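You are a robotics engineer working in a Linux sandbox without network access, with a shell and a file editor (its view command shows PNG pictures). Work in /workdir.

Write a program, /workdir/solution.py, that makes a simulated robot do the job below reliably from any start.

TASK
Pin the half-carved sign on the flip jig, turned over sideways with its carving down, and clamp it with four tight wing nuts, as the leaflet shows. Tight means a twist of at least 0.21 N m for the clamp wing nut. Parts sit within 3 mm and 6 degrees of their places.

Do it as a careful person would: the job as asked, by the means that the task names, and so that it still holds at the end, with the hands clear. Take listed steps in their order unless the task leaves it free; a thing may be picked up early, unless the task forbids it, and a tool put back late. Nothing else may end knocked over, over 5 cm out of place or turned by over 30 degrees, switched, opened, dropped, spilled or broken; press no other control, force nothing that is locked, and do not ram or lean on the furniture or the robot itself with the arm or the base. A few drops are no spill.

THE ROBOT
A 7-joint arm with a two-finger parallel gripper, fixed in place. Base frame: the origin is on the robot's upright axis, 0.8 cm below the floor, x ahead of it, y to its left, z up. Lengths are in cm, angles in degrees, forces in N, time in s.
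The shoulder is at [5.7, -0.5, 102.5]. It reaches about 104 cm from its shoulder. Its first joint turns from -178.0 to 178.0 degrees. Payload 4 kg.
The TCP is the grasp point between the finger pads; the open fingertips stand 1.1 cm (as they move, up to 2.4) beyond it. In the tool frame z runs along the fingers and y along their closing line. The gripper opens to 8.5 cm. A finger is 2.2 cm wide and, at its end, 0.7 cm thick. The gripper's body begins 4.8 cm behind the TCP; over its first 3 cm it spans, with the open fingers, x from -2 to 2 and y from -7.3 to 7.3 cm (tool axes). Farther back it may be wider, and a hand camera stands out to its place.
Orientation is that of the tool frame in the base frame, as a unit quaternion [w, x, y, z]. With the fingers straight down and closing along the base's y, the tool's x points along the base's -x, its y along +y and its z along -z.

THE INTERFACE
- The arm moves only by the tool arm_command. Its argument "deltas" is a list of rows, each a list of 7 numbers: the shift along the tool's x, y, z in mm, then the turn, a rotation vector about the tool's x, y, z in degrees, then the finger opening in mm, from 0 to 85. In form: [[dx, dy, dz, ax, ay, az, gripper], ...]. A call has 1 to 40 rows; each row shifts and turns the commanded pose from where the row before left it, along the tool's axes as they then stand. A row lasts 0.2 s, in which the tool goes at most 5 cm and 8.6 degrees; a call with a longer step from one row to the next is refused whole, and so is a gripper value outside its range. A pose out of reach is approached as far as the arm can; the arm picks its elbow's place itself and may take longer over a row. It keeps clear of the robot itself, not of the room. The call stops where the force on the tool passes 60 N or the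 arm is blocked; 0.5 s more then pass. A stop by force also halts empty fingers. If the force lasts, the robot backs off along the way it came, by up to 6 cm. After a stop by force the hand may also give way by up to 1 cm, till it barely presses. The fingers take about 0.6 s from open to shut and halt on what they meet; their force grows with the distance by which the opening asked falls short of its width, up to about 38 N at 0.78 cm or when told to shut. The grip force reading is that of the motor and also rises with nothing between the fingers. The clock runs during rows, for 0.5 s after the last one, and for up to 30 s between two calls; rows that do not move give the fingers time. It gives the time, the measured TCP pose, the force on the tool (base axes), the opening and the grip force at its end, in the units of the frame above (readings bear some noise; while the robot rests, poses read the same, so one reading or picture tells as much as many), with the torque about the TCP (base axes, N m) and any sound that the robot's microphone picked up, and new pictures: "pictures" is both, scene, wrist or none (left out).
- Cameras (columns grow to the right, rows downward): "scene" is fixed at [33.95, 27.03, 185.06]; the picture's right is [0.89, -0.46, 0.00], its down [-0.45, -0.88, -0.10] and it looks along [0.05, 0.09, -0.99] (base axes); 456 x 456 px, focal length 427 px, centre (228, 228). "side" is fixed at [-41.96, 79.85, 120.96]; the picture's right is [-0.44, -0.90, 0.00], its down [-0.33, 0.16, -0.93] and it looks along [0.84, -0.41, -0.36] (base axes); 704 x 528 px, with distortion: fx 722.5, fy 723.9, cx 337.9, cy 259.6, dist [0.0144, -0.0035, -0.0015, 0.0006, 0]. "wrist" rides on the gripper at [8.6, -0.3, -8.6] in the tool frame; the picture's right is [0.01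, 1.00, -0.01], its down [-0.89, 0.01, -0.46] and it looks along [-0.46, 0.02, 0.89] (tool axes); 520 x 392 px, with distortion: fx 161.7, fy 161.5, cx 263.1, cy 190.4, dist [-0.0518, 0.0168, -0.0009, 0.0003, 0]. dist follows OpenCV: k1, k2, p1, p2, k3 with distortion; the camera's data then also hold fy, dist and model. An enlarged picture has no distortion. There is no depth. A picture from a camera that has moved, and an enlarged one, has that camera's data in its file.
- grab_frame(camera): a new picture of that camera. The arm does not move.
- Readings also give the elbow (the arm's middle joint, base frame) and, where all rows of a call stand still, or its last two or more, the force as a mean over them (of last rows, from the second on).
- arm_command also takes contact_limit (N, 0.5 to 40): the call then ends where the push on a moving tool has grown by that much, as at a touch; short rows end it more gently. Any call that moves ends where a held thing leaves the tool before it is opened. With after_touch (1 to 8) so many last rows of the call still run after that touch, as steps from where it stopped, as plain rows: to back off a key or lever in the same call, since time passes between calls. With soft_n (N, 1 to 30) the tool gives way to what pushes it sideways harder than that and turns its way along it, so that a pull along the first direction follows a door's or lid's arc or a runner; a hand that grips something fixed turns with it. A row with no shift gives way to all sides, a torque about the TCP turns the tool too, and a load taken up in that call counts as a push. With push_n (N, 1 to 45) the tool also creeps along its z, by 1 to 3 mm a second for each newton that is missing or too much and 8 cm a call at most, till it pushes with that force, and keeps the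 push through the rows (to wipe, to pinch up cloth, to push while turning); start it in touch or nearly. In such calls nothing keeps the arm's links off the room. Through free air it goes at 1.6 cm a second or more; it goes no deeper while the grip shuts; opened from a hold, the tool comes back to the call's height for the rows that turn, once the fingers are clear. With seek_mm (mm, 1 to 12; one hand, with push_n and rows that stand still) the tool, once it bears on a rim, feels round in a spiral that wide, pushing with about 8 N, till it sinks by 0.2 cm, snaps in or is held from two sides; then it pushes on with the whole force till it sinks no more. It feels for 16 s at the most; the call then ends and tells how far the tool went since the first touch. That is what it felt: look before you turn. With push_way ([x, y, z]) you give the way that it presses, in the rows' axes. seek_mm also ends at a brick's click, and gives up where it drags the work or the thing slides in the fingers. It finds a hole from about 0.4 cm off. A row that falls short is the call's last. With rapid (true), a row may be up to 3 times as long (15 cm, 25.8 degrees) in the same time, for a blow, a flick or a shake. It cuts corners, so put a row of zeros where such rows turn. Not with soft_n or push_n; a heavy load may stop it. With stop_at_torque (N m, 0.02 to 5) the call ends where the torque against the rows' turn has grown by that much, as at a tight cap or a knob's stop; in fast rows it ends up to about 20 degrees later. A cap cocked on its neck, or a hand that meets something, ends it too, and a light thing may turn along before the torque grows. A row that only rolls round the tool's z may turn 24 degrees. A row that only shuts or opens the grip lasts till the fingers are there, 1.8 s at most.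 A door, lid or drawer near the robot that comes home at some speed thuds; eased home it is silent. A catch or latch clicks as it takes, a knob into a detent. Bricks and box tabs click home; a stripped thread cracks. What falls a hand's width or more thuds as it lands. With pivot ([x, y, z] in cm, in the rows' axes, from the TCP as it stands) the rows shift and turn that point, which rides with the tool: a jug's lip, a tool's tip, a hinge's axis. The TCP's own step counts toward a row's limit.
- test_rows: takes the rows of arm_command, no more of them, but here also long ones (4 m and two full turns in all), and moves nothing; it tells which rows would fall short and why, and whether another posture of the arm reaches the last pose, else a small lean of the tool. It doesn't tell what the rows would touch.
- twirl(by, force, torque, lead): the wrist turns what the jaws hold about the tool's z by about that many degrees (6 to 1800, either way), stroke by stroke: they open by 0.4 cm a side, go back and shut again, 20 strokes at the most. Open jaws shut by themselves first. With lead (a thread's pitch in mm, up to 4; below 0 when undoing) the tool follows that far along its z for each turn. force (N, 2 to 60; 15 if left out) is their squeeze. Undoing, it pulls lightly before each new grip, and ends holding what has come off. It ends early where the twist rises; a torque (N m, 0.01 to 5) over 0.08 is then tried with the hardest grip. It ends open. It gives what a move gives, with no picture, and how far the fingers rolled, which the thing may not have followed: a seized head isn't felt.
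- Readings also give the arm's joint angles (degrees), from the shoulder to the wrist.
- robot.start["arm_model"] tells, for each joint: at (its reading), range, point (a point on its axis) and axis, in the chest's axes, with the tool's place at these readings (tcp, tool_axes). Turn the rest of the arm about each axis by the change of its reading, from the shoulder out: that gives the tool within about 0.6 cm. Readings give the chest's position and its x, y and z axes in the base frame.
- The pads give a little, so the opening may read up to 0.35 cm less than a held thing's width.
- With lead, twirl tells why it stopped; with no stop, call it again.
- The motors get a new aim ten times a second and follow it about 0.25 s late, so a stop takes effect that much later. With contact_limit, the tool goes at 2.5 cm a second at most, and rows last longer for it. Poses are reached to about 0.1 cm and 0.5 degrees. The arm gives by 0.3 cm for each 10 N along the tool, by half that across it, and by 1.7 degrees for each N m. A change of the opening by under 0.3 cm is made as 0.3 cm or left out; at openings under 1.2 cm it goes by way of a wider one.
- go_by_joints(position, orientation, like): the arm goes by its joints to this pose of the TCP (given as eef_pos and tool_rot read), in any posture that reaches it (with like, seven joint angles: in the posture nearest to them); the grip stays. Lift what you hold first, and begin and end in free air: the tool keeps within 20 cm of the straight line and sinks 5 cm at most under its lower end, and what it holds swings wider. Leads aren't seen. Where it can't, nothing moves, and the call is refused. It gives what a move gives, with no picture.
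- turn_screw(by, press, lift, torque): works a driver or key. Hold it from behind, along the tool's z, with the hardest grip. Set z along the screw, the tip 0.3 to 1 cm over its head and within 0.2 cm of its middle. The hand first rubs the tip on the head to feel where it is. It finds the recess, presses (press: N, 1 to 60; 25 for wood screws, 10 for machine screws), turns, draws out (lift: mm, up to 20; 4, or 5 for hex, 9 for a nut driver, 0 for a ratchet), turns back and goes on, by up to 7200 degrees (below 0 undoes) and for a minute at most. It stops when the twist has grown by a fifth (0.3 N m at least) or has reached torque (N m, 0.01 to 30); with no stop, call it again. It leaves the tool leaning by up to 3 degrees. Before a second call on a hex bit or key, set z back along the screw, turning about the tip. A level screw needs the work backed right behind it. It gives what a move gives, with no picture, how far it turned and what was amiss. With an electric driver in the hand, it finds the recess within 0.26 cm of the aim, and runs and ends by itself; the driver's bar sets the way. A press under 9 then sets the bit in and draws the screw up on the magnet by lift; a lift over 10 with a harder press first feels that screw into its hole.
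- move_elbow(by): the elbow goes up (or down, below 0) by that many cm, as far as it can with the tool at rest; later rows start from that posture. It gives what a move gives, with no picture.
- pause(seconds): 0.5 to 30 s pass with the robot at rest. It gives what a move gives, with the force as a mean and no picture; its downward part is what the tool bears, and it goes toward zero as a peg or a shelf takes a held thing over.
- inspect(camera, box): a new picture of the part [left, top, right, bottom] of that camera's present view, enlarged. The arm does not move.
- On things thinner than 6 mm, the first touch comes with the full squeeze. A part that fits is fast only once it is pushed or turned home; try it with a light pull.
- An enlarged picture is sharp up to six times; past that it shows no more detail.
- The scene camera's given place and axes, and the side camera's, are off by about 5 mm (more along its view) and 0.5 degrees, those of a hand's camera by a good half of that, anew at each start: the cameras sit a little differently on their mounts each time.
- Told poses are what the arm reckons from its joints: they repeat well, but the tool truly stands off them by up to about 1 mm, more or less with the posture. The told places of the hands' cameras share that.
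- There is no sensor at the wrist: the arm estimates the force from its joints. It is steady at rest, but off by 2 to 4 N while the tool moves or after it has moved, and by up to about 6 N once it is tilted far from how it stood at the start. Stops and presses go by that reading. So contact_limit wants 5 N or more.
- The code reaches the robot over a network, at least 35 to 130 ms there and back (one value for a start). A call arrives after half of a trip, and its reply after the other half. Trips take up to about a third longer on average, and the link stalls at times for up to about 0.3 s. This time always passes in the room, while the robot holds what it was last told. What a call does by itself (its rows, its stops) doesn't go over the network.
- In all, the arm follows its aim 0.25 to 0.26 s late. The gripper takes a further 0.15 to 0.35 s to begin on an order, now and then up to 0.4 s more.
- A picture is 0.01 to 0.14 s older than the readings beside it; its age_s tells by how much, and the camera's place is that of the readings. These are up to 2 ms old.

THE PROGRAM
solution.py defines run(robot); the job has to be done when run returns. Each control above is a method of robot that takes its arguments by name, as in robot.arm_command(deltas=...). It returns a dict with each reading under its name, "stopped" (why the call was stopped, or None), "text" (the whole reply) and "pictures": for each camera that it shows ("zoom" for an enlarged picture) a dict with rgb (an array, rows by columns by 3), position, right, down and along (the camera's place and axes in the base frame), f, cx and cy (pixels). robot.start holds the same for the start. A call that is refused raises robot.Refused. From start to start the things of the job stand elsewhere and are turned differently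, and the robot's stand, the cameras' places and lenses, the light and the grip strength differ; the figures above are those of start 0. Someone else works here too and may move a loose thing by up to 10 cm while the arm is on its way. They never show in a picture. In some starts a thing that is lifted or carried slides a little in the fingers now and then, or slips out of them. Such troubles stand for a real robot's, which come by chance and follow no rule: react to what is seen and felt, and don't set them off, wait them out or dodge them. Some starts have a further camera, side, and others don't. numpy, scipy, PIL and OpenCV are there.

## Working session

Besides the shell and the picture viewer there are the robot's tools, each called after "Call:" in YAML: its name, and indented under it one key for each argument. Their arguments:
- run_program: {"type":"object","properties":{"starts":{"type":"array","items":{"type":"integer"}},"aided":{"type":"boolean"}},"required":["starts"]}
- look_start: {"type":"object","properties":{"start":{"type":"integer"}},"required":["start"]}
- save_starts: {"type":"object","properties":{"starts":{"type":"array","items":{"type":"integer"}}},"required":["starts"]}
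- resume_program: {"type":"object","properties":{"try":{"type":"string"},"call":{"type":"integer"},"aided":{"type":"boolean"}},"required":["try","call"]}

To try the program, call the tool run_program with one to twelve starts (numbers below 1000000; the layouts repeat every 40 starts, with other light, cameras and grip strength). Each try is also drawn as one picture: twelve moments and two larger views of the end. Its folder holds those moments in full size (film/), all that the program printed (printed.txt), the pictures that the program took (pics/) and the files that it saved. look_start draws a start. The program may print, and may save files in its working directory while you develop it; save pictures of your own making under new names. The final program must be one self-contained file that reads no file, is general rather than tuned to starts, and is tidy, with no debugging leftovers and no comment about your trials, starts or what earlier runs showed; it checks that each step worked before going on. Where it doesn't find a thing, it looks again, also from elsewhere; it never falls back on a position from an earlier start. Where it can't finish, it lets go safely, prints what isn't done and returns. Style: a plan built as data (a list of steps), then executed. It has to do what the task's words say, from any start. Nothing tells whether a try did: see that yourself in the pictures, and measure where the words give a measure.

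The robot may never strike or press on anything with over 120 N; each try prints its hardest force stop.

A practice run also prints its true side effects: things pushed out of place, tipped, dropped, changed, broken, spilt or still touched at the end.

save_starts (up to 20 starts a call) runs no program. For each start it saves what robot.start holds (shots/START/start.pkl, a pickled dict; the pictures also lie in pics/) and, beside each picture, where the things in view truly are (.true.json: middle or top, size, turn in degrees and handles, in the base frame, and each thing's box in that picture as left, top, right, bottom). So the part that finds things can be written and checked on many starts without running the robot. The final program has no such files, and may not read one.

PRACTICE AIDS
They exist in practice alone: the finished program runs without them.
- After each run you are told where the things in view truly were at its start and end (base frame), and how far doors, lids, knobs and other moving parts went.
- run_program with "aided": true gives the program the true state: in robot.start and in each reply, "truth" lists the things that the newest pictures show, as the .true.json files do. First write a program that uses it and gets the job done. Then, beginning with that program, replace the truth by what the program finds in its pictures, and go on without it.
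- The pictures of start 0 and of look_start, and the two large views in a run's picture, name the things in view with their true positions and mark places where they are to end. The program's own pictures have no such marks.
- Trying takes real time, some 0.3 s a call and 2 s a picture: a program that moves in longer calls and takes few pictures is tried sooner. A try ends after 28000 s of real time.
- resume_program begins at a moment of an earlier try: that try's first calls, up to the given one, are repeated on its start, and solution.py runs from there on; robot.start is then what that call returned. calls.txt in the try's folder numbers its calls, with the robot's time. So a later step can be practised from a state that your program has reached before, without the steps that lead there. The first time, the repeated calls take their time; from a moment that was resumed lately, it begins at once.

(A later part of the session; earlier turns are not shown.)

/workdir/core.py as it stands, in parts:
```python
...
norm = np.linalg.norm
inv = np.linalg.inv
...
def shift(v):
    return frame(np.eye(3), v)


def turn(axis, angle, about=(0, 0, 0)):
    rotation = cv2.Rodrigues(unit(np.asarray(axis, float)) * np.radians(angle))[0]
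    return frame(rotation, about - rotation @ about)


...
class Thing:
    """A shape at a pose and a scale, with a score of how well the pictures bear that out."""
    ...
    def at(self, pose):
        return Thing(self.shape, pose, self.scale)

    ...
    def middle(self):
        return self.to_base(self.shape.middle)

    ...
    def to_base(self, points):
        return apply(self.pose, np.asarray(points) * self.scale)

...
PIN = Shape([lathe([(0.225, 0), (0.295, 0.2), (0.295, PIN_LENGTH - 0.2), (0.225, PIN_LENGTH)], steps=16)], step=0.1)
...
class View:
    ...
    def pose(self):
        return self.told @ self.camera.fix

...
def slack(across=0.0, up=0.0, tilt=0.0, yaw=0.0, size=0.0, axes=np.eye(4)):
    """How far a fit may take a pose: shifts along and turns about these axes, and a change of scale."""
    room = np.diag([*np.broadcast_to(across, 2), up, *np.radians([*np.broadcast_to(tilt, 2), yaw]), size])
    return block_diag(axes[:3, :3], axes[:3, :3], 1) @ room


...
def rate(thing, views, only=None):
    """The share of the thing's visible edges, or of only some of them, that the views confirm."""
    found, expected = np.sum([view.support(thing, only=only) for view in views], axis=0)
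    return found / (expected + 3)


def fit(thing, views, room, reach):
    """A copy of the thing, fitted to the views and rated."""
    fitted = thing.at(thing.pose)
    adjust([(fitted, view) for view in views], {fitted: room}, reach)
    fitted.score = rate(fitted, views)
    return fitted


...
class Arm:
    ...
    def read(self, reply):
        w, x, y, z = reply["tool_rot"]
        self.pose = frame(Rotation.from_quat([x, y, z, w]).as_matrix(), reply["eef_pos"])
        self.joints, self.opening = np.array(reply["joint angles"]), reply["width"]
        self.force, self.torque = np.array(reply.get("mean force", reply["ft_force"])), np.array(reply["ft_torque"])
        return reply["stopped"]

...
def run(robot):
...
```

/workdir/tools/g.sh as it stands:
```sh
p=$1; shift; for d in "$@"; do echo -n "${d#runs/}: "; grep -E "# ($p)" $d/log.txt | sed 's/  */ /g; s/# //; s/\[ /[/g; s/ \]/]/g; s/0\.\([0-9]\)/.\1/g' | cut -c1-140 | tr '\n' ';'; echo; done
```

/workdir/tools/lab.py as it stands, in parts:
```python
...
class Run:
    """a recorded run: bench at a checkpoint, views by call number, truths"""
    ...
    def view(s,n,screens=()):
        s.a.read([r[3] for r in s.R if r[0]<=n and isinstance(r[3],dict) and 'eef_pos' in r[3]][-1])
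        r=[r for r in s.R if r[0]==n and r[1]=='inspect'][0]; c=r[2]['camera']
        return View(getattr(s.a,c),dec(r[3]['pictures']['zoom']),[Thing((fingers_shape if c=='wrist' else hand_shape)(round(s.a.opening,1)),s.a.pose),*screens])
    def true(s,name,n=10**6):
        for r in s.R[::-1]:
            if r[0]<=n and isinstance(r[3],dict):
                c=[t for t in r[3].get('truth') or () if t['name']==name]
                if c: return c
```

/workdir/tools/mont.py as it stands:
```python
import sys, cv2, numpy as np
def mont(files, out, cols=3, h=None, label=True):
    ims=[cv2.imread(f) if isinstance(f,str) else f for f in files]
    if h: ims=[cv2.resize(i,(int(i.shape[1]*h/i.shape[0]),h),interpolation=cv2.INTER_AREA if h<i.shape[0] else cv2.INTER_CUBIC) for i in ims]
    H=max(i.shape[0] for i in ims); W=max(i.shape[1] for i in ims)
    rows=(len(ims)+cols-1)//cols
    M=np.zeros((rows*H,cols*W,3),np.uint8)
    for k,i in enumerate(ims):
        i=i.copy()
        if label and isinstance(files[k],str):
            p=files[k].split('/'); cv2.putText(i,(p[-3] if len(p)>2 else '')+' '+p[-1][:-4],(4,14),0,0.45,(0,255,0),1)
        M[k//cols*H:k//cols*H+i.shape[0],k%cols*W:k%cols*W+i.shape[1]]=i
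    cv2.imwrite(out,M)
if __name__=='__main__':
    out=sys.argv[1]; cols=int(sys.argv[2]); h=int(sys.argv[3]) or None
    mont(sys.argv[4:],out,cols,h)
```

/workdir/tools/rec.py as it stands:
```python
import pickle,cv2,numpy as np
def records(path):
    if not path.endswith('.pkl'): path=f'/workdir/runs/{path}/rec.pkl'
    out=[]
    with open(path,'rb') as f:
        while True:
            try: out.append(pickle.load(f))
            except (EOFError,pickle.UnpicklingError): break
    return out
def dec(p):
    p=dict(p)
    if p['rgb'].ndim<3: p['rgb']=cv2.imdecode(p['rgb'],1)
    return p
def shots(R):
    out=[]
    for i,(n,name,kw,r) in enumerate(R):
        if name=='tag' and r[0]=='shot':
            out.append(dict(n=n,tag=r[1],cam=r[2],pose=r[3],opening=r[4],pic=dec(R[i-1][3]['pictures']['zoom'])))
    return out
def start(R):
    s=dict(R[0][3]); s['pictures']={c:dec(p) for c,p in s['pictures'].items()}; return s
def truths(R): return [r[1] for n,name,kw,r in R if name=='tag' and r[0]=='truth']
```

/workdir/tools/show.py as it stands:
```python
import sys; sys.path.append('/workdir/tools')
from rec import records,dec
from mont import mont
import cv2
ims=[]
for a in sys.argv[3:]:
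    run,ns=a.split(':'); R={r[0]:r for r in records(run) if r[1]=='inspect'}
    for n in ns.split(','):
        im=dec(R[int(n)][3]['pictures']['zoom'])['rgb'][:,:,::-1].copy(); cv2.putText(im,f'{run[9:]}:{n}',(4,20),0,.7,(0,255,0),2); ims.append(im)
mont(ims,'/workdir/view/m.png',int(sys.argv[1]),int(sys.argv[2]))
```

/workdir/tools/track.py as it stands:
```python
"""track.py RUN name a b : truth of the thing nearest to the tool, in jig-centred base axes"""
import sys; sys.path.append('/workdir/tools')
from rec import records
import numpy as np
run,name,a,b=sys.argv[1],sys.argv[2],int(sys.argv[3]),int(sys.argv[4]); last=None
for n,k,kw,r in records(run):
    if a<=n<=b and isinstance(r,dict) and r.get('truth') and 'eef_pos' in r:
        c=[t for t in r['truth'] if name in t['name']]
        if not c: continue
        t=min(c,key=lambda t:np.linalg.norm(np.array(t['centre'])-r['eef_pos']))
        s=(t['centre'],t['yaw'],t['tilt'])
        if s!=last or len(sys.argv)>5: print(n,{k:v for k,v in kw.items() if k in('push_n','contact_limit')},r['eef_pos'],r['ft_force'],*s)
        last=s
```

Call:
run_program:
  starts: [3,4,44,52,10,56,47,50,9,17,7,1]
  aided: true

```text
start 3: the program ran to its end; ended at 1444 s after 802 calls; force stops 0; side effects: none; picture: runs/027_start3/film.png
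truly, at the start (base frame, cm): flip jig middle [52.3, 42.4, 78.0], turned -44.0 degrees; half-carved sign middle [43.8, 66.0, 79.7], turned 29.0 degrees; dowel pin middle [56.5, 18.3, 76.3], turned -14.0 degrees; dowel pin middle [61.5, 10.6, 76.3], turned 103.0 degrees; toe clamp middle [62.5, 27.3, 76.5], turned -93.0 degrees; toe clamp middle [86.2, 15.6, 74.8], turned 28.0 degrees; toe clamp middle [73.1, 28.9, 76.5], turned -106.0 degrees; toe clamp middle [76.6, 16.6, 76.5], turned 117.0 degrees; clamp wing nut middle [66.7, 19.4, 76.2], turned 154.0 degrees; clamp wing nut middle [55.7, 14.4, 76.2], turned -62.0 degrees; clamp wing nut middle [72.5, 6.2, 74.4], turned -169.0 degrees; clamp wing nut middle [66.6, 14.4, 76.2], turned -163.0 degrees; clamp board middle [68.0, 20.3, 74.6], turned -57.0 degrees
truly, at the end (base frame, cm): flip jig middle [51.0, 41.5, 78.0], turned -44.0 degrees; half-carved sign middle [51.0, 41.5, 80.1], turned 136.0 degrees; dowel pin middle [46.3, 36.7, 80.1], turned 38.0 degrees; dowel pin middle [55.6, 46.4, 80.1], turned 127.0 degrees; toe clamp middle [61.0, 46.3, 80.5], turned -44.0 degrees; toe clamp middle [46.7, 31.4, 80.5], turned 135.0 degrees; toe clamp middle [41.1, 36.8, 80.5], turned 137.0 degrees; toe clamp middle [55.4, 51.7, 80.5], turned -44.0 degrees; clamp wing nut middle [41.1, 36.8, 82.1], turned -41.0 degrees; clamp wing nut middle [60.8, 46.3, 82.1], turned 135.0 degrees; clamp wing nut middle [46.7, 31.4, 82.1], turned 118.0 degrees; clamp wing nut middle [55.2, 51.6, 82.1], turned 132.0 degrees; clamp board middle [68.0, 20.3, 74.6], turned -57.0 degrees; batten board middle [45.0, 64.9, 76.4], turned -68.0 degrees; leaflet middle [80.8, 49.3, 87.0], turned -55.0 degrees
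The sign is pinned and clamped.

start 4: the program ran to its end; ended at 1532 s after 1117 calls; force stops 0; side effects: none; picture: runs/027_start4/film.png
truly, at the start (base frame, cm): flip jig middle [41.4, 38.4, 79.4], turned -54.0 degrees; half-carved sign middle [26.0, 65.4, 81.0], turned -152.0 degrees; dowel pin middle [46.5, 15.9, 77.6], turned -35.0 degrees; dowel pin middle [52.0, 7.9, 77.6], turned 18.0 degrees; toe clamp middle [51.6, 30.6, 76.5], turned -67.0 degrees; toe clamp middle [63.4, 14.0, 77.8], turned -72.0 degrees; toe clamp middle [77.0, 22.9, 76.2], turned 69.0 degrees; toe clamp middle [72.3, 17.6, 77.8], turned -17.0 degrees; clamp wing nut middle [43.0, 24.3, 75.6], turned -154.0 degrees; clamp wing nut middle [63.9, 25.4, 77.5], turned -85.0 degrees; clamp wing nut middle [67.7, 22.8, 77.5], turned 10.0 degrees; clamp wing nut middle [53.5, 3.5, 77.5], turned 62.0 degrees; clamp board middle [58.6, 18.3, 75.8], turned -56.0 degrees
truly, at the end (base frame, cm): flip jig middle [41.4, 38.4, 79.4], turned -54.0 degrees; half-carved sign middle [41.4, 38.4, 81.6], turned 126.0 degrees; dowel pin middle [47.2, 42.6, 81.6], turned 0.0 degrees; dowel pin middle [35.6, 34.3, 81.6], turned 54.0 degrees; toe clamp middle [47.8, 48.0, 82.0], turned -54.0 degrees; toe clamp middle [52.6, 41.4, 82.0], turned -54.0 degrees; toe clamp middle [35.0, 28.8, 82.0], turned 126.0 degrees; toe clamp middle [30.2, 35.4, 82.0], turned 125.0 degrees; clamp wing nut middle [60.7, 18.2, 77.6], turned -89.0 degrees; clamp wing nut middle [52.5, 41.3, 83.8], turned -44.0 degrees; clamp wing nut middle [47.8, 48.0, 83.8], turned -31.0 degrees; clamp wing nut middle [30.2, 35.5, 83.8], turned 149.0 degrees; clamp board middle [58.6, 18.3, 75.8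], turned -56.0 degrees; leaflet middle [70.3, 54.6, 88.2], turned -63.0 degrees
put on clamp 4: the arm fell short of a pose
screw down nut 1: a part is not where it was seen
screw down nut 4: a part is not where it was seen
screw down nut 4: a part is not where it was seen
screw down nut 4: a part is not where it was seen
screw down nut 4: a part is not where it was seen
screw down nut 4: a part is not where it was seen
Not done: screw down nut 4

start 44: the program ran to its end; ended at 1329 s after 771 calls; force stops 0; side effects: none; picture: runs/027_start44/film.png
truly, at the start (base frame, cm): flip jig middle [41.4, 38.4, 79.4], turned -54.0 degrees; half-carved sign middle [26.0, 65.4, 81.0], turned -152.0 degrees; dowel pin middle [46.5, 15.9, 77.6], turned -35.0 degrees; dowel pin middle [52.0, 7.9, 77.6], turned 18.0 degrees; toe clamp middle [50.9, 30.4, 76.5], turned 136.0 degrees; toe clamp middle [63.4, 14.0, 77.8], turned -72.0 degrees; toe clamp middle [76.8, 23.0, 76.2], turned 71.0 degrees; toe clamp middle [72.3, 17.6, 77.8], turned -17.0 degrees; clamp wing nut middle [43.6, 22.4, 76.4], turned -147.0 degrees; clamp wing nut middle [63.9, 25.4, 77.5], turned -85.0 degrees; clamp wing nut middle [67.7, 22.8, 77.5], turned 10.0 degrees; clamp wing nut middle [53.5, 3.5, 77.5], turned 62.0 degrees; clamp board middle [58.6, 18.3, 75.8], turned -56.0 degrees
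truly, at the end (base frame, cm): flip jig middle [41.3, 38.4, 79.4], turned -54.0 degrees; half-carved sign middle [41.4, 38.4, 81.6], turned 126.0 degrees; dowel pin middle [35.6, 34.3, 81.6], turned -7.0 degrees; dowel pin middle [47.1, 42.6, 81.6], turned 49.0 degrees; toe clamp middle [47.7, 48.1, 82.0], turned -54.0 degrees; toe clamp middle [52.5, 41.5, 82.0], turned -53.0 degrees; toe clamp middle [34.9, 28.8, 82.0], turned 126.0 degrees; toe clamp middle [30.2, 35.4, 82.0], turned 126.0 degrees; clamp wing nut middle [35.0, 28.8, 83.8], turned -35.0 degrees; clamp wing nut middle [52.5, 41.4, 83.8], turned -46.0 degrees; clamp wing nut middle [47.7, 48.1, 83.8], turned -31.0 degrees; clamp wing nut middle [30.2, 35.4, 83.8], turned 148.0 degrees; clamp board middle [58.6, 18.3, 75.8], turned -56.0 degrees; batten board middle [28.1, 64.4, 77.6], turned -63.0 degrees; leaflet middle [70.3, 54.6, 88.2], turned -63.0 degrees
put on clamp 4: the arm fell short of a pose
The sign is pinned and clamped.

start 52: the program ran to its end; ended at 494 s after 425 calls; force stops 0; side effects: none; picture: runs/027_start52/film.png
truly, at the start (base frame, cm): flip jig middle [43.9, 33.8, 77.4], turned -37.0 degrees; half-carved sign middle [28.8, 55.5, 79.5], turned 54.0 degrees; dowel pin middle [47.7, 7.7, 75.6], turned -148.0 degrees; dowel pin middle [54.6, 1.4, 75.6], turned -166.0 degrees; toe clamp middle [58.7, 18.7, 75.8], turned -59.0 degrees; toe clamp middle [65.5, 14.9, 75.8], turned -52.0 degrees; toe clamp middle [74.1, 14.8, 75.8], turned 115.0 degrees; toe clamp middle [65.3, -0.6, 74.6], turned -54.0 degrees; clamp wing nut middle [49.5, 16.6, 75.5], turned 35.0 degrees; clamp wing nut middle [44.3, 9.8, 75.5], turned 163.0 degrees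; clamp wing nut middle [60.3, 4.2, 75.5], turned -161.0 degrees; clamp wing nut middle [73.2, 7.8, 73.7], turned -65.0 degrees; batten board middle [28.8, 57.6, 76.0], turned -37.0 degrees
truly, at the end (base frame, cm): flip jig middle [43.6, 33.4, 77.4], turned -38.0 degrees; half-carved sign middle [28.8, 55.5, 79.5], turned 54.0 degrees; dowel pin middle [56.6, 10.6, 75.1], turned 151.0 degrees; dowel pin middle [47.8, 38.7, 79.5], turned -123.0 degrees; toe clamp middle [58.7, 18.7, 75.8], turned -59.0 degrees; toe clamp middle [65.5, 14.9, 75.8], turned -52.0 degrees; toe clamp middle [74.1, 14.8, 75.8], turned 115.0 degrees; toe clamp middle [65.3, -0.6, 74.6], turned -54.0 degrees; clamp wing nut middle [49.5, 16.6, 75.5], turned 35.0 degrees; clamp wing nut middle [44.3, 9.8, 75.5], turned 163.0 degrees; clamp wing nut middle [60.3, 4.2, 75.5], turned -161.0 degrees; clamp wing nut middle [73.2, 7.8, 73.7], turned -65.0 degrees; clamp board middle [58.5, 12.5, 73.9], turned -43.0 degrees; leaflet middle [76.4, 41.8, 86.3], turned -52.0 degrees
put in pin 1: a pin doesn't find its hole
put in pin 2: a part is not where it was seen
put in pin 2: a part is not where it was seen
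put in pin 2: a part is not where it was seen
put in pin 2: a part is not where it was seen
put in pin 2: there is no room to grasp a part
Not done: put in pin 2, turn the sign over onto the pins, put on clamp 1, put on clamp 2, put on clamp 3, put on clamp 4, screw down nut 1, screw down nut 2, screw down nut 3, screw down nut 4

start 10: the program ran to its end; ended at 1291 s after 772 calls; force stops 0; side effects: none; picture: runs/027_start10/film.png
truly, at the start (base frame, cm): flip jig middle [38.1, 41.7, 77.9], turned -39.0 degrees; half-carved sign middle [8.3, 55.2, 79.7], turned -176.0 degrees; dowel pin middle [48.0, 22.4, 76.2], turned 127.0 degrees; dowel pin middle [55.4, 16.9, 76.2], turned -10.0 degrees; toe clamp middle [56.8, 24.0, 76.3], turned 151.0 degrees; toe clamp middle [69.6, 26.5, 76.3], turned 50.0 degrees; toe clamp middle [64.9, 36.7, 76.3], turned 138.0 degrees; toe clamp middle [68.8, 17.0, 74.6], turned 54.0 degrees; clamp wing nut middle [44.3, 17.8, 74.3], turned 142.0 degrees; clamp wing nut middle [49.8, 19.9, 76.0], turned 3.0 degrees; clamp wing nut middle [74.7, 27.5, 74.3], turned -140.0 degrees; clamp wing nut middle [60.3, 11.7, 74.3], turned 92.0 degrees; batten board middle [10.5, 54.8, 76.3], turned -56.0 degrees
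truly, at the end (base frame, cm): flip jig middle [38.1, 41.7, 77.9], turned -38.0 degrees; half-carved sign middle [38.2, 41.7, 79.9], turned 142.0 degrees; dowel pin middle [34.0, 36.4, 79.9], turned -147.0 degrees; dowel pin middle [42.3, 47.0, 79.9], turned 28.0 degrees; toe clamp middle [28.7, 36.1, 80.3], turned 141.0 degrees; toe clamp middle [34.8, 31.3, 80.3], turned 141.0 degrees; toe clamp middle [47.5, 47.4, 80.3], turned -38.0 degrees; toe clamp middle [41.4, 52.2, 80.3], turned -39.0 degrees; clamp wing nut middle [41.4, 52.1, 82.0], turned 132.0 degrees; clamp wing nut middle [47.5, 47.3, 82.0], turned -49.0 degrees; clamp wing nut middle [28.7, 36.1, 82.0], turned -32.0 degrees; clamp wing nut middle [34.9, 31.3, 82.0], turned 134.0 degrees; clamp board middle [58.1, 28.3, 74.5], turned -37.0 degrees; batten board middle [10.5, 54.8, 76.3], turned -56.0 degrees; leaflet middle [63.4, 64.8, 86.9], turned -42.0 degrees
put on clamp 4: a part is not where it was seen
The sign is pinned and clamped.

start 56: the program ran to its end; ended at 1191 s after 675 calls; force stops 0; side effects: none; picture: runs/027_start56/film.png
truly, at the start (base frame, cm): flip jig middle [39.3, 31.3, 77.6], turned 109.0 degrees; half-carved sign middle [19.9, 50.6, 80.0], turned -43.0 degrees; dowel pin middle [48.5, 9.3, 75.9], turned -58.0 degrees; dowel pin middle [53.5, 2.0, 75.9], turned 59.0 degrees; toe clamp middle [58.4, 18.5, 76.1], turned -165.0 degrees; toe clamp middle [64.9, 0.1, 74.4], turned 113.0 degrees; toe clamp middle [76.9, 8.6, 74.7], turned -147.0 degrees; toe clamp middle [57.0, 5.1, 76.1], turned 49.0 degrees; clamp wing nut middle [51.8, 11.7, 75.8], turned 8.0 degrees; clamp wing nut middle [48.4, 5.4, 75.8], turned 38.0 degrees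; clamp wing nut middle [54.3, -6.5, 74.1], turned 2.0 degrees; clamp wing nut middle [72.1, 1.1, 74.1], turned 99.0 degrees; clamp board middle [59.5, 11.5, 74.3], turned -55.0 degrees
truly, at the end (base frame, cm): flip jig middle [38.4, 31.0, 77.6], turned 110.0 degrees; half-carved sign middle [38.4, 31.0, 79.6], turned -70.0 degrees; dowel pin middle [44.5, 33.2, 79.6], turned -34.0 degrees; dowel pin middle [32.3, 28.8, 79.6], turned 110.0 degrees; toe clamp middle [49.0, 30.9, 79.9], turned -70.0 degrees; toe clamp middle [46.4, 37.9, 79.9], turned -71.0 degrees; toe clamp middle [30.4, 24.2, 79.9], turned 108.0 degrees; toe clamp middle [27.9, 31.2, 79.9], turned 110.0 degrees; clamp wing nut middle [48.9, 30.8, 81.5], turned 102.0 degrees; clamp wing nut middle [27.9, 31.2, 81.5], turned -67.0 degrees; clamp wing nut middle [46.4, 37.9, 81.5], turned -65.0 degrees; clamp wing nut middle [30.4, 24.2, 81.5], turned -64.0 degrees; leaflet middle [76.9, 42.5, 86.7], turned -48.0 degrees; batten board middle [21.6, 50.3, 76.4], turned -49.0 degrees; clamp board middle [59.5, 11.6, 74.3], turned -55.0 degrees
The sign is pinned and clamped.

start 47: the program ran to its end; ended at 1834 s after 1276 calls; force stops 0; side effects: none; picture: runs/027_start47/film.png
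truly, at the start (base frame, cm): flip jig middle [50.3, 28.3, 77.4], turned -46.0 degrees; half-carved sign middle [46.6, 56.6, 79.7], turned -55.0 degrees; dowel pin middle [57.0, 1.3, 75.8], turned 165.0 degrees; dowel pin middle [61.2, -6.0, 75.8], turned 125.0 degrees; toe clamp middle [69.3, 10.1, 75.9], turned -33.0 degrees; toe clamp middle [71.1, 1.2, 75.9], turned -109.0 degrees; toe clamp middle [84.3, 5.2, 74.3], turned 20.0 degrees; toe clamp middle [76.6, 5.0, 75.9], turned 78.0 degrees; clamp wing nut middle [58.5, -10.3, 74.0], turned -112.0 degrees; clamp wing nut middle [53.4, 4.2, 75.6], turned -127.0 degrees; clamp wing nut middle [67.8, -9.6, 74.6], turned -171.0 degrees; clamp wing nut middle [80.5, -7.8, 74.0], turned 65.0 degrees; clamp board middle [67.7, 2.6, 74.2], turned -60.0 degrees
truly, at the end (base frame, cm): flip jig middle [50.2, 28.3, 77.4], turned -52.0 degrees; half-carved sign middle [50.2, 28.3, 79.3], turned 128.0 degrees; dowel pin middle [55.1, 32.2, 79.3], turned -166.0 degrees; dowel pin middle [45.3, 24.4, 79.3], turned 153.0 degrees; toe clamp middle [40.6, 25.2, 79.6], turned 128.0 degrees; toe clamp middle [55.4, 37.0, 79.6], turned -51.0 degrees; toe clamp middle [45.1, 19.6, 79.6], turned 129.0 degrees; toe clamp middle [59.8, 31.4, 79.6], turned -51.0 degrees; clamp wing nut middle [65.3, 1.3, 75.6], turned 90.0 degrees; clamp wing nut middle [59.8, 31.3, 81.1], turned -63.0 degrees; clamp wing nut middle [67.8, -9.6, 74.6], turned -171.0 degrees; clamp wing nut middle [40.6, 25.2, 81.1], turned 132.0 degrees; clamp board middle [67.7, 2.6, 74.2], turned -60.0 degrees
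put on clamp 4: a clamp doesn't go over its stud
screw down nut 2: there is no nut on a stud
screw down nut 2: a nut doesn't take its thread
screw down nut 2: a nut doesn't take its thread
screw down nut 2: a nut doesn't take its thread
screw down nut 2: a nut doesn't take its thread
Not done: screw down nut 2, screw down nut 3, screw down nut 4

start 50: the program ran to its end; ended at 703 s after 460 calls; force stops 0; side effects: none; picture: runs/027_start50/film.png
truly, at the start (base frame, cm): flip jig middle [38.1, 41.7, 77.9], turned -39.0 degrees; half-carved sign middle [8.3, 55.2, 79.7], turned -176.0 degrees; dowel pin middle [48.0, 22.4, 76.2], turned 127.0 degrees; dowel pin middle [55.4, 16.9, 76.2], turned -10.0 degrees; toe clamp middle [56.8, 24.0, 76.3], turned 151.0 degrees; toe clamp middle [69.6, 26.5, 76.3], turned 50.0 degrees; toe clamp middle [64.9, 36.7, 76.3], turned 138.0 degrees; toe clamp middle [68.8, 17.0, 74.6], turned 54.0 degrees; clamp wing nut middle [44.2, 20.2, 75.0], turned -174.0 degrees; clamp wing nut middle [49.8, 19.9, 76.0], turned 3.0 degrees; clamp wing nut middle [74.7, 27.5, 74.3], turned -140.0 degrees; clamp wing nut middle [60.3, 11.7, 74.3], turned 92.0 degrees; batten board middle [10.5, 54.8, 76.3], turned -56.0 degrees
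truly, at the end (base frame, cm): flip jig middle [38.2, 41.7, 77.9], turned -39.0 degrees; half-carved sign middle [38.2, 41.8, 79.9], turned 141.0 degrees; dowel pin middle [34.0, 36.5, 79.9], turned 125.0 degrees; dowel pin middle [42.4, 47.1, 79.9], turned 23.0 degrees; toe clamp middle [41.5, 52.3, 80.3], turned -38.0 degrees; toe clamp middle [69.6, 26.5, 76.3], turned 50.0 degrees; toe clamp middle [47.6, 47.4, 80.3], turned -39.0 degrees; toe clamp middle [28.8, 36.2, 80.3], turned 141.0 degrees; clamp wing nut middle [44.2, 20.2, 75.0], turned -174.0 degrees; clamp wing nut middle [49.8, 19.9, 76.0], turned 3.0 degrees; clamp wing nut middle [74.7, 27.5, 74.3], turned -140.0 degrees; clamp wing nut middle [60.3, 11.7, 74.3], turned 92.0 degrees; clamp board middle [58.1, 28.3, 74.5], turned -37.0 degrees; blue t-shirt middle [102.9, 21.0, 74.7], its own corners (two of the hem, then the upper outer ends) [[87.6, 26.8, 74.5], [93.1, 34.2, 74.6], [104.5, 32.3, 74.6], [92.5, 16.3, 74.6]], the middle of its top edge [88.2, 32.0, 73.8], 29% lying open; leaflet middle [63.4, 64.8, 86.9], turned -42.0 degrees
put on clamp 4: the pictures don't show which toe of a clamp is the long one
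put on clamp 4: the pictures don't show which toe of a clamp is the long one
put on clamp 4: the pictures don't show which toe of a clamp is the long one
put on clamp 4: the pictures don't show which toe of a clamp is the long one
put on clamp 4: the pictures don't show which toe of a clamp is the long one
Not done: put on clamp 4, screw down nut 1, screw down nut 2, screw down nut 3, screw down nut 4

start 9: the program ran to its end; ended at 523 s after 438 calls; force stops 2, the hardest at 62 N; side effects: none; picture: runs/027_start9/film.png
truly, at the start (base frame, cm): flip jig middle [26.3, 54.1, 77.8], turned -35.0 degrees; half-carved sign middle [6.5, 68.0, 79.7], turned -105.0 degrees; dowel pin middle [38.2, 34.5, 76.1], turned 179.0 degrees; dowel pin middle [45.7, 29.1, 76.1], turned 43.0 degrees; toe clamp middle [43.3, 47.5, 76.2], turned -37.0 degrees; toe clamp middle [60.1, 36.3, 75.6], turned -176.0 degrees; toe clamp middle [50.3, 52.3, 76.2], turned -9.0 degrees; toe clamp middle [62.7, 44.3, 76.2], turned -18.0 degrees; clamp wing nut middle [38.9, 30.3, 75.9], turned -13.0 degrees; clamp wing nut middle [48.1, 40.9, 75.9], turned 15.0 degrees; clamp wing nut middle [52.4, 29.7, 75.9], turned 158.0 degrees; clamp wing nut middle [52.9, 40.3, 75.9], turned -6.0 degrees; batten board middle [5.3, 67.8, 76.3], turned -16.0 degrees
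truly, at the end (base frame, cm): flip jig middle [26.3, 54.1, 77.8], turned -35.0 degrees; half-carved sign middle [6.5, 68.0, 79.7], turned -105.0 degrees; dowel pin middle [39.6, 40.1, 75.5], turned 10.0 degrees; dowel pin middle [39.6, 39.1, 76.1], turned 133.0 degrees; toe clamp middle [43.3, 47.6, 76.2], turned -37.0 degrees; toe clamp middle [60.1, 36.3, 75.6], turned -176.0 degrees; toe clamp middle [50.3, 52.3, 76.2], turned -9.0 degrees; toe clamp middle [62.7, 44.3, 76.2], turned -18.0 degrees; clamp wing nut middle [38.9, 30.3, 75.9], turned -13.0 degrees; clamp wing nut middle [48.1, 40.9, 75.9], turned 15.0 degrees; clamp wing nut middle [52.4, 29.7, 75.9], turned 158.0 degrees; clamp wing nut middle [52.9, 40.3, 75.9], turned -7.0 degrees; clamp board middle [48.2, 40.6, 74.4], turned -36.0 degrees; leaflet middle [49.4, 71.7, 86.8], turned -34.0 degrees
put in pin 1: a pin doesn't find its hole
put in pin 1: there is no pin in the hole
put in pin 1: a part is not where it was seen
put in pin 1: a part is not where it was seen
put in pin 1: a part is not where it was seen
Not done: put in pin 1, put in pin 2, turn the sign over onto the pins, put on clamp 1, put on clamp 2, put on clamp 3, put on clamp 4, screw down nut 1, screw down nut 2, screw down nut 3, screw down nut 4

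start 17: the program ran to its end; ended at 1282 s after 744 calls; force stops 0; side effects: none; picture: runs/027_start17/film.png
truly, at the start (base frame, cm): flip jig middle [39.0, 32.7, 77.5], turned -56.0 degrees; half-carved sign middle [21.0, 52.9, 79.4], turned 108.0 degrees; dowel pin middle [45.8, 12.1, 75.9], turned 75.0 degrees; dowel pin middle [51.6, 5.7, 75.9], turned -145.0 degrees; toe clamp middle [54.7, 22.8, 76.0], turned -136.0 degrees; toe clamp middle [72.9, 11.9, 74.4], turned -90.0 degrees; toe clamp middle [76.0, 20.7, 74.4], turned -126.0 degrees; toe clamp middle [66.2, 7.9, 74.6], turned 34.0 degrees; clamp wing nut middle [47.8, 10.2, 75.7], turned 67.0 degrees; clamp wing nut middle [54.8, 14.0, 75.7], turned 89.0 degrees; clamp wing nut middle [61.4, 14.9, 75.7], turned -105.0 degrees; clamp wing nut middle [59.8, 2.6, 74.1], turned 41.0 degrees; batten board middle [22.2, 55.2, 76.1], turned -51.0 degrees
truly, at the end (base frame, cm): flip jig middle [39.0, 32.7, 77.5], turned -56.0 degrees; half-carved sign middle [39.0, 32.7, 79.4], turned 124.0 degrees; dowel pin middle [33.8, 29.2, 79.4], turned 127.0 degrees; dowel pin middle [44.2, 36.3, 79.4], turned -94.0 degrees; toe clamp middle [29.1, 30.3, 79.8], turned 124.0 degrees; toe clamp middle [49.1, 35.2, 79.8], turned -56.0 degrees; toe clamp middle [33.2, 24.4, 79.8], turned 124.0 degrees; toe clamp middle [45.0, 41.1, 79.8], turned -56.0 degrees; clamp wing nut middle [49.0, 35.1, 81.3], turned -173.0 degrees; clamp wing nut middle [44.9, 41.1, 81.3], turned -158.0 degrees; clamp wing nut middle [29.1, 30.3, 81.3], turned 20.0 degrees; clamp wing nut middle [33.2, 24.3, 81.3], turned -171.0 degrees; clamp board middle [56.1, 15.7, 74.3], turned -48.0 degrees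; batten board middle [22.2, 55.2, 76.1], turned -51.0 degrees; leaflet middle [61.7, 50.8, 86.7], turned -39.0 degrees
find the things: the hand camera's pictures of the jig don't agree
find the things: the hand camera's pictures of the jig don't agree
screw down nut 1: a part is not where it was seen
The sign is pinned and clamped.

start 7: the program ran to its end; ended at 1465 s after 812 calls; force stops 0; side effects: none; picture: runs/027_start7/film.png
truly, at the start (base frame, cm): flip jig middle [50.3, 28.3, 77.4], turned -46.0 degrees; half-carved sign middle [46.6, 56.6, 79.7], turned -55.0 degrees; dowel pin middle [57.0, 1.3, 75.8], turned 165.0 degrees; dowel pin middle [61.2, -6.0, 75.8], turned 125.0 degrees; toe clamp middle [69.3, 10.1, 75.9], turned -33.0 degrees; toe clamp middle [71.1, 1.2, 75.9], turned -109.0 degrees; toe clamp middle [84.3, 5.2, 74.3], turned 20.0 degrees; toe clamp middle [76.6, 5.0, 75.9], turned 78.0 degrees; clamp wing nut middle [58.5, -10.3, 74.0], turned -112.0 degrees; clamp wing nut middle [53.4, 4.2, 75.6], turned -127.0 degrees; clamp wing nut middle [68.7, -8.7, 74.7], turned 71.0 degrees; clamp wing nut middle [80.5, -7.8, 74.0], turned 65.0 degrees; clamp board middle [67.7, 2.6, 74.2], turned -60.0 degrees
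truly, at the end (base frame, cm): flip jig middle [51.0, 29.3, 77.4], turned -44.0 degrees; half-carved sign middle [51.0, 29.3, 79.3], turned 136.0 degrees; dowel pin middle [55.3, 33.8, 79.3], turned -155.0 degrees; dowel pin middle [46.6, 24.9, 79.3], turned 166.0 degrees; toe clamp middle [55.0, 38.6, 79.6], turned -44.0 degrees; toe clamp middle [60.1, 33.6, 79.6], turned -44.0 degrees; toe clamp middle [46.8, 20.0, 79.6], turned 137.0 degrees; toe clamp middle [41.8, 25.0, 79.6], turned 133.0 degrees; clamp wing nut middle [46.9, 20.1, 81.1], turned -52.0 degrees; clamp wing nut middle [60.1, 33.6, 81.1], turned -42.0 degrees; clamp wing nut middle [55.0, 38.6, 81.1], turned -37.0 degrees; clamp wing nut middle [41.8, 25.1, 81.1], turned 135.0 degrees; clamp board middle [67.7, 2.6, 74.2], turned -60.0 degrees; batten board middle [46.7, 55.2, 76.3], turned -82.0 degrees; leaflet middle [82.4, 44.0, 86.7], turned -63.0 degrees
The sign is pinned and clamped.

start 1: the program ran to its end; ended at 736 s after 526 calls; force stops 0; side effects: none; picture: runs/027_start1/film.png
truly, at the start (base frame, cm): flip jig middle [38.2, 37.7, 78.8], turned -49.0 degrees; half-carved sign middle [21.7, 57.2, 80.7], turned -86.0 degrees; dowel pin middle [48.0, 16.3, 77.1], turned 22.0 degrees; dowel pin middle [53.9, 9.0, 77.1], turned 125.0 degrees; toe clamp middle [54.4, 25.6, 77.2], turned 155.0 degrees; toe clamp middle [62.6, 3.5, 75.5], turned 51.0 degrees; toe clamp middle [65.9, 31.3, 77.2], turned 142.0 degrees; toe clamp middle [64.6, 18.3, 77.2], turned 58.0 degrees; clamp wing nut middle [44.1, 17.8, 76.9], turned 55.0 degrees; clamp wing nut middle [57.5, 17.0, 76.9], turned 2.0 degrees; clamp wing nut middle [50.4, 9.4, 76.9], turned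 149.0 degrees; clamp wing nut middle [72.3, 7.3, 75.1], turned 4.0 degrees; clamp board middle [59.5, 19.5, 75.3], turned -51.0 degrees; batten board middle [21.8, 59.8, 77.3], turned -40.0 degrees; leaflet middle [68.2, 52.4, 87.7], turned -47.0 degrees
truly, at the end (base frame, cm): flip jig middle [38.2, 37.7, 78.8], turned -49.0 degrees; half-carved sign middle [21.7, 57.2, 80.7], turned -86.0 degrees; dowel pin middle [33.0, 33.2, 80.9], turned -178.0 degrees; dowel pin middle [43.4, 42.2, 80.9], turned 151.0 degrees; toe clamp middle [54.4, 25.6, 77.2], turned 155.0 degrees; toe clamp middle [62.6, 3.5, 75.5], turned 51.0 degrees; toe clamp middle [65.9, 31.3, 77.2], turned 142.0 degrees; toe clamp middle [62.0, 21.6, 77.2], turned 110.0 degrees; clamp wing nut middle [44.1, 17.8, 76.9], turned 55.0 degrees; clamp wing nut middle [57.5, 17.0, 76.9], turned 2.0 degrees; clamp wing nut middle [50.4, 9.4, 76.9], turned 149.0 degrees; clamp wing nut middle [72.3, 7.3, 75.1], turned 4.0 degrees; batten board middle [21.8, 59.8, 77.3], turned -40.0 degrees
put in pin 1: the arm was stopped (stopped in row 9: the held thing left the tool; the commanded pose is now the measured one)
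put in pin 2: the arm fell short of a pose
put in pin 2: the arm fell short of a pose
put in pin 2: a part is no longer where it was measured
turn the sign over onto the pins: the arm fell short of a pose
turn the sign over onto the pins: the arm fell short of a pose
turn the sign over onto the pins: the arm fell short of a pose
turn the sign over onto the pins: the arm fell short of a pose
turn the sign over onto the pins: the arm fell short of a pose
Not done: turn the sign over onto the pins, put on clamp 1, put on clamp 2, put on clamp 3, put on clamp 4, screw down nut 1, screw down nut 2, screw down nut 3, screw down nut 4
```

```bash
cd /workdir; bash tools/g.sh "TROUBLE|CHECK|whole|proud" runs/027_start52 runs/027_start9 | cut -c1-1500; for s in 52 9; do n=$(grep "whole" runs/027_start$s/log.txt | head -1 | sed 's/\[\([0-9]*\)\].*/\1/'); python3 tools/track.py 027_start$s pin $((n-3)) $((n+9)) all; done
```

```text
027_start52: [61] CHECK pin sc=.69 tilt=.1/0 ERR [.04 -.05 -0.] -69;[73] whole .77 .77 [0. 0. -.04];[93] whole .84 .84 [0. -0. -.02];[110] whole .81 .81 [0. 0. -.02];[126] TROUBLE a pin doesn't find its hole;[180] CHECK pin sc=.80 tilt=.1/0 ERR [.02 -.01 .14] -50;[192] whole .76 .76 [0. 0. -.04];[214] proud -.03;[223] TROUBLE a part is not where it was seen;[271] TROUBLE a part is not where it was seen;[321] TROUBLE a part is not where it was seen;[372] TROUBLE a part is not where it was seen;[421] CHECK pin sc=.60 tilt=9.2/90 ERR [-15.18 6.28 -.94] -98;[421] TROUBLE there is no room to grasp a part;
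027_start9: [66] CHECK pin sc=.81 tilt=.2/0 ERR [.03 .08 -.1] -42;[78] whole .76 .76 [0. 0. -0.];[97] whole .81 .81 [-0. -0. .01];[117] whole .81 .81 [-0. -0. .01];[135] TROUBLE a pin doesn't find its hole;[183] CHECK pin sc=.82 tilt=.2/0 ERR [-0. .09 -.11] 96;[195] whole .74 .74 [-0. -0. .01];[206] whole .77 .77 [-0. -0. -.01];[223] proud -2.11;[223] TROUBLE there is no pin in the hole;[287] CHECK pin sc=.45 tilt=92.3/90 ERR [0. .11 -.11] -0;[306] TROUBLE a part is not where it was seen;[370] TROUBLE a part is not where it was seen;[434] TROUBLE a part is not where it was seen;
70 {} [48.07, 39.23, 89.61] [-0.7, 0.0, 1.0] [48.1, 39.2, 87.5] -118.0 0
71 {} [48.01, 39.13, 85.17] [-1.1, 1.7, 0.9] [48.0, 39.2, 83.1] -118.0 0
74 {} [47.6, 38.59, 83.14] [-1.5, 1.1, 1.3] [47.8, 38.9, 81.1] -118.0 8
75 {} [47.64, 38.65, 82.75] [0.0, 2.3, 3.9] [47.8, 38.9, 80.7] -118.0 8
76 {} [47.64, 38.65, 82.75] [0.2, 2.5, 4.2] [47.8, 38.9, 80.7] -118.0 8
77 {} [47.65, 38.63, 82.77] [0.7, 3.6, 4.1] [47.8, 38.9, 80.7] -118.0 8
78 {} [47.64, 38.63, 82.77] [0.2, 3.8, 5.0] [47.8, 38.9, 80.7] -118.0 8
79 {} [47.65, 38.63, 82.77] [0.4, 3.8, 4.8] [47.8, 38.9, 80.7] -118.0 8
80 {} [47.65, 38.65, 82.77] [1.9, 4.4, 5.8] [47.8, 38.9, 80.7] -118.0 8
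81 {} [47.66, 38.63, 82.77] [2.2, 4.0, 5.5] [47.8, 38.9, 80.7] -118.0 8
82 {} [47.66, 38.63, 82.77] [2.1, 4.0, 5.6] [47.8, 38.9, 80.7] -118.0 8
75 {} [30.18, 59.65, 89.89] [-0.1, 0.4, 0.8] [30.1, 59.6, 87.7] -159.0 0
76 {} [30.22, 59.63, 85.44] [0.8, -1.5, 0.4] [30.1, 59.6, 83.3] -159.0 0
79 {} [29.89, 58.97, 83.44] [0.8, 0.7, 4.7] [29.9, 59.1, 81.3] -159.0 5
80 {} [29.9, 58.97, 83.44] [-0.6, -1.7, 17.3] [29.9, 59.1, 81.3] -159.0 5
81 {} [29.89, 58.96, 83.44] [-1.6, -5.0, 29.6] [29.9, 59.1, 81.3] -159.0 5
82 {} [29.88, 59.0, 83.44] [-3.0, -7.5, 42.8] [29.9, 59.1, 81.3] -159.0 4
83 {} [30.02, 59.2, 83.32] [1.2, 0.0, 0.9] [30.0, 59.3, 81.3] -159.0 0
84 {} [30.02, 59.23, 83.32] [1.9, 2.9, 10.4] [30.0, 59.3, 81.3] -158.0 0
85 {} [30.02, 59.21, 83.32] [3.1, 5.7, 18.4] [30.0, 59.3, 81.3] -159.0 0
86 {} [30.01, 59.2, 83.32] [4.9, 8.2, 28.5] [30.0, 59.3, 81.3] -158.0 0
87 {} [30.0, 59.21, 83.32] [5.8, 10.6, 38.4] [30.0, 59.3, 81.3] -159.0 0
```

```bash
cd /workdir && python3 - <<'E'
import subprocess,glob,re
a=[]
for d in ['027_start52','027_start9','027_start3','027_start17','027_start44','027_start10']:
    n=[int(re.match(r'\[(\d+)',l).group(1)) for l in open(f'runs/{d}/log.txt') if '# whole' in l][0]
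    a.append(f'{d}:{n-1}')
subprocess.run(['python3','tools/show.py','3','300']+a)
E
```

```text
(no output)
```

View /workdir/view/m.png

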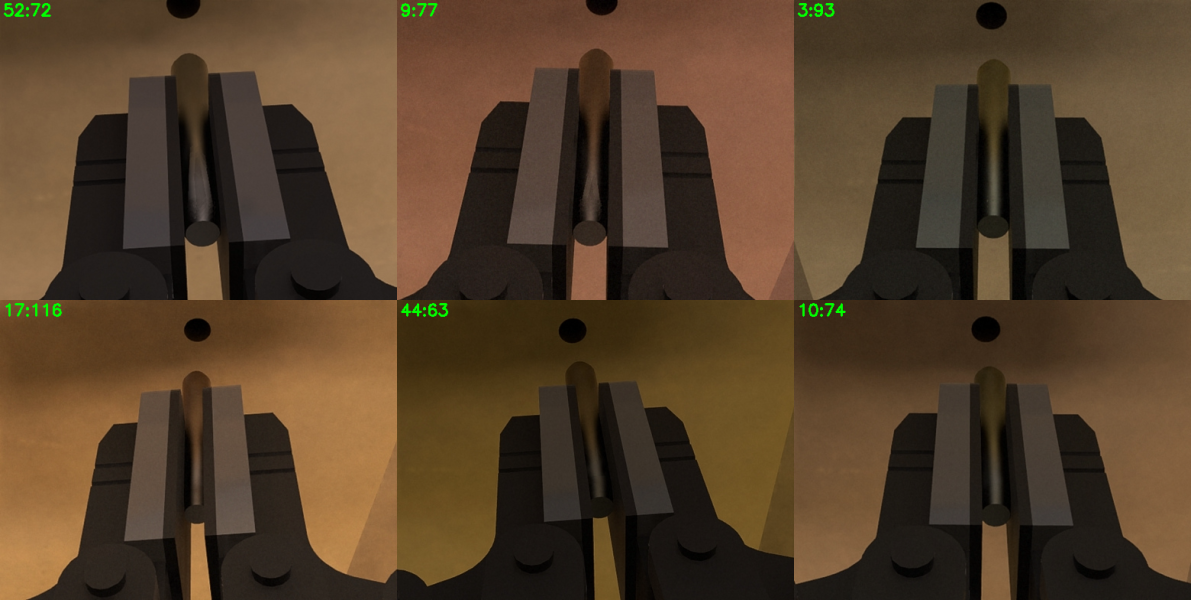

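```bash
cd /workdir && cat > /tmp/h.py <<'E'
exec(open('/workdir/tools/lab.py').read())
import re
ENDS=np.abs(PIN.points[:,2]-2)>1.72
for d in sorted(glob.glob('runs/02[67]*')):
    d=d[5:]; ns=[int(re.match(r'\[(\d+)',l).group(1))-1 for l in open(f'runs/{d}/log.txt') if '# whole' in l][:2]
    r=Run(d,ns[0]); out=d[4:]
    for n in ns[:1]:
        v=r.view(n); a=r.a; t=min(r.true('dowel pin',n),key=lambda t:norm(t['centre']-a.pose[:3,3]))
        if t['tilt']>2: continue
        p=Thing(PIN,shift(t['centre']-2*r.b.scale*Z),r.b.scale); h=p.at(inv(a.pose)@p.pose); h=h.at(shift(-h.middle[1]*Y)@h.pose); p=h.at(a.pose@h.pose)
        f=fit(p,[v],slack(0.03,0.03,0.5,1),0.15)
        free=slack((0.05,0.03),0.4,(1,3),0,axes=a.pose); grip=h.to_base(2.9*Z)
        C=[fit(h.at(a.pose@shift((0,0,z))@turn(Y,an,grip)@h.pose),[v],free,.2) for z,an in product((0,-.4,.4,.8),(0,-8,8,-16,16))]
        sc=[rate(c,[v],ENDS) for c in C]; b=C[int(np.argmax(sc))]
        far=max([s for s,c in zip(sc,C) if norm(c.origin-f.origin)>.25])
        print(d[4:],n,f'all {f.score:.2f} ends {rate(f,[v],ENDS):.2f} best {max(sc):.2f}',((b.origin-f.origin)@a.pose[:3,:3]).round(2),f'far {far:.2f}')
E
python3 /tmp/h.py; python3 tools/show.py 4 230 027_start52:222,223,270,421 027_start9:286,287,305,306
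```

```text
start0 64 all 0.76 ends 0.70 best 0.72 [-0.37  0.02  0.56] far 0.72
start16 68 all 0.68 ends 0.42 best 0.65 [0.86 0.02 0.68] far 0.65
start2 73 all 0.74 ends 0.63 best 0.63 [ 0.01  0.   -0.01] far 0.59
start7 70 all 0.62 ends 0.64 best 0.69 [-0.01 -0.01  0.02] far 0.60
start1 162 all 0.78 ends 0.64 best 0.78 [-0.32  0.03  0.52] far 0.78
start10 74 all 0.80 ends 0.67 best 0.72 [-0.31  0.01  0.55] far 0.72
start17 116 all 0.77 ends 0.62 best 0.64 [ 0.02 -0.   -0.03] far 0.62
start3 93 all 0.62 ends 0.56 best 0.72 [-0.02  0.01  0.06] far 0.64
start4 74 all 0.75 ends 0.66 best 0.79 [-0.34 -0.03  0.56] far 0.79
start44 63 all 0.76 ends 0.65 best 0.66 [ 0.02  0.   -0.03] far 0.61
start47 80 all 0.50 ends 0.72 best 0.75 [ 0.02 -0.   -0.04] far 0.64
start50 64 all 0.74 ends 0.60 best 0.72 [-0.32 -0.04  0.51] far 0.72
start52 72 all 0.51 ends 0.59 best 0.68 [-0.32  0.    0.55] far 0.68
start56 62 all 0.57 ends 0.47 best 0.49 [-0.37 -0.02  0.53] far 0.49
start7 71 all 0.52 ends 0.44 best 0.46 [ 0.77 -0.06  0.69] far 0.46
start9 77 all 0.30 ends 0.15 best 0.33 [ 0.64 -0.03 -0.92] far 0.33Traceback (most recent call last):
  File "/workdir/tools/show.py", line 9, in <module>
    im=dec(R[int(n)][3]['pictures']['zoom'])['rgb'][:,:,::-1].copy(); cv2.putText(im,f'{run[9:]}:{n}',(4,20),0,.7,(0,255,0),2); ims.append(im)
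           ~^^^^^^^^
KeyError: 222
```

View /workdir/view/m.png

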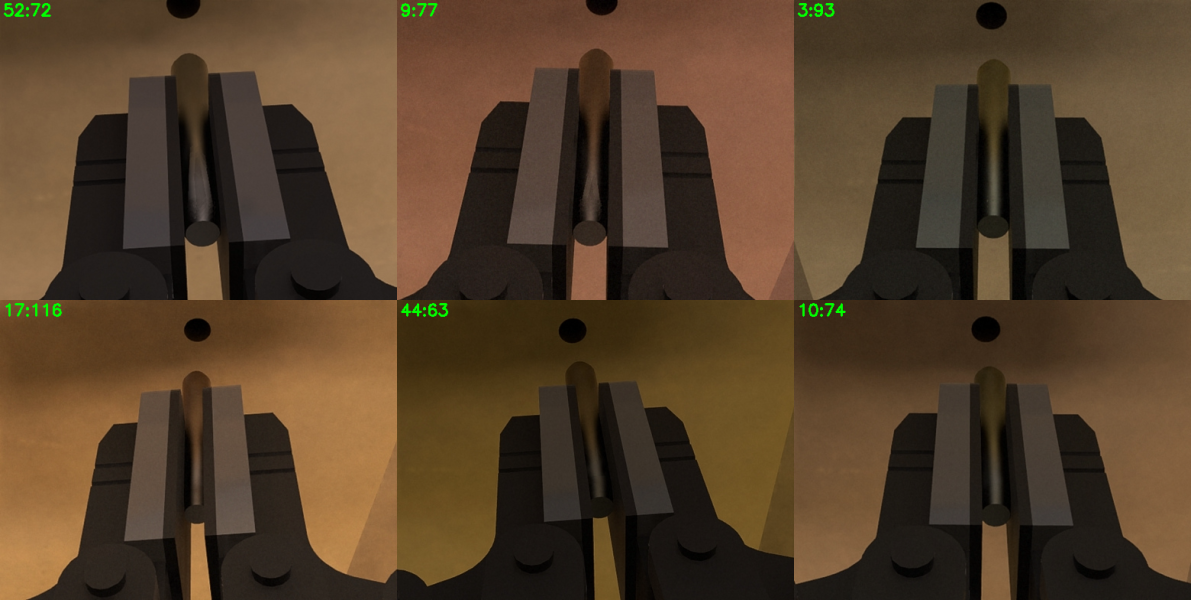

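```bash
cd /workdir && sed -i 's/im=dec(R\[int(n)\]/n=max(k for k in R if k<=int(n)); im=dec(R[n]/' tools/show.py && cat > tools/slips.py <<'E'
import sys,glob; sys.path.append('/workdir/tools')
from rec import records
import numpy as np
from scipy.spatial.transform import Rotation
for d in sys.argv[1:]:
    d=d.split('/')[-1]; last=None; shut=False; out=[]
    for n,k,kw,r in records(d):
        if not(isinstance(r,dict) and r.get('truth') and 'eef_pos' in r): continue
        was=shut
        if 'deltas' in kw: shut=kw['deltas'][-1][6]==0
        w,x,y,z=r['tool_rot']; R=Rotation.from_quat([x,y,z,w]).as_matrix()
        c=[((np.array(t['centre'])-r['eef_pos'])@R,t) for t in r['truth'] if t['name'] in('dowel pin','toe clamp','clamp wing nut','half-carved sign')]
        if last and was and shut:
            m=[q for q in c if q[1]['name']==last[1]['name']]
            if m:
                p,t=min(m,key=lambda q:np.linalg.norm(q[0]-last[0])); dd=p-last[0]
                if np.linalg.norm(dd)>.2 and 'push_n' not in kw and not('sign' in t['name'] and np.linalg.norm(dd[[0,2]])<.3+abs(dd[1])*.5): out.append(f"{n} {t['name'].split()[-1]} {dd.round(1)} t{last[1]['tilt']}>{t['tilt']} w{r['width']} F{r['ft_force'][2]:.0f}")
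        c=[q for q in c if np.linalg.norm(q[0])<(12 if 'sign' in q[1]['name'] else 3.2)]
        last=min(c,key=lambda q:np.linalg.norm(q[0])) if c and shut and r['width']>.3 else None
    print(d[4:],'; '.join(out[:8]))
E
python3 tools/slips.py runs/02[567]* | sed 's/  */ /g'; python3 tools/show.py 4 230 027_start52:220,223,271,421 027_start9:284,287,303,306
```

```text
start0 172 pin [-0. 0. -0.2] t5>11 w0.61 F9
start16 862 nut [-0.1 -0.2 0. ] t7>7 w2.84 F-0; 1015 nut [ 0.1 -0.2 -0. ] t7>8 w2.84 F-0
start2 
start5 741 nut [-0. 0.2 -0. ] t4>3 w3.07 F-2; 742 nut [-0.2 -0.1 -0. ] t3>2 w3.07 F-2; 762 nut [-0.2 -0.1 0. ] t3>2 w3.07 F-1; 781 nut [-0. 0.2 0.1] t4>3 w3.07 F-1; 782 nut [-0.2 -0.2 -0. ] t3>2 w3.07 F-2; 785 nut [0.2 0.1 0.1] t2>1 w3.07 F-1; 877 nut [-0. 0.2 -0.1] t3>4 w3.07 F1; 917 nut [ 0. 0.2 -0. ] t3>2 w3.07 F1
start0 152 sign [-0.3 -0.1 0.6] t90>179 w1.25 F-0; 222 clamp [ 0. -0. 0.3] t0>1 w3.04 F-1
start16 
start2 115 pin [0. 0. 0.2] t0>0 w0.61 F1; 162 sign [0.3 0.1 1.2] t90>90 w1.22 F0; 290 clamp [-0.1 0. 0.2] t0>1 w3.0 F-0; 350 clamp [0.1 0. 0.5] t0>1 w3.0 F-0
start7 335 clamp [ 0.1 -0.5 -0.6] t1>7 w7.68 F35; 337 clamp [0.1 0.3 0.4] t6>1 w6.63 F35; 339 clamp [ 0. -0.4 -0.7] t1>7 w7.84 F34; 340 clamp [-0. 0.1 0.3] t7>5 w7.37 F32; 341 clamp [0. 0.3 0.3] t5>2 w6.79 F40; 621 nut [-0.1 -0.2 0. ] t0>1 w2.73 F-0
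start1 66 pin [ 1.6 -0.3 8.1] t0>90 w0.0 F-0
start10 
start17 
start3 620 nut [ 0.1 0.1 -0.4] t0>2 w2.95 F0; 717 nut [ 0.2 -0. -0. ] t0>0 w2.95 F-2
start4 
start44 211 clamp [ 0.2 -0. 0.2] t31>28 w7.12 F1
start47 
start50 
start52 
start56 
start7 711 nut [ 0.1 -0.1 -0.1] t1>1 w2.73 F-0
start9 
```

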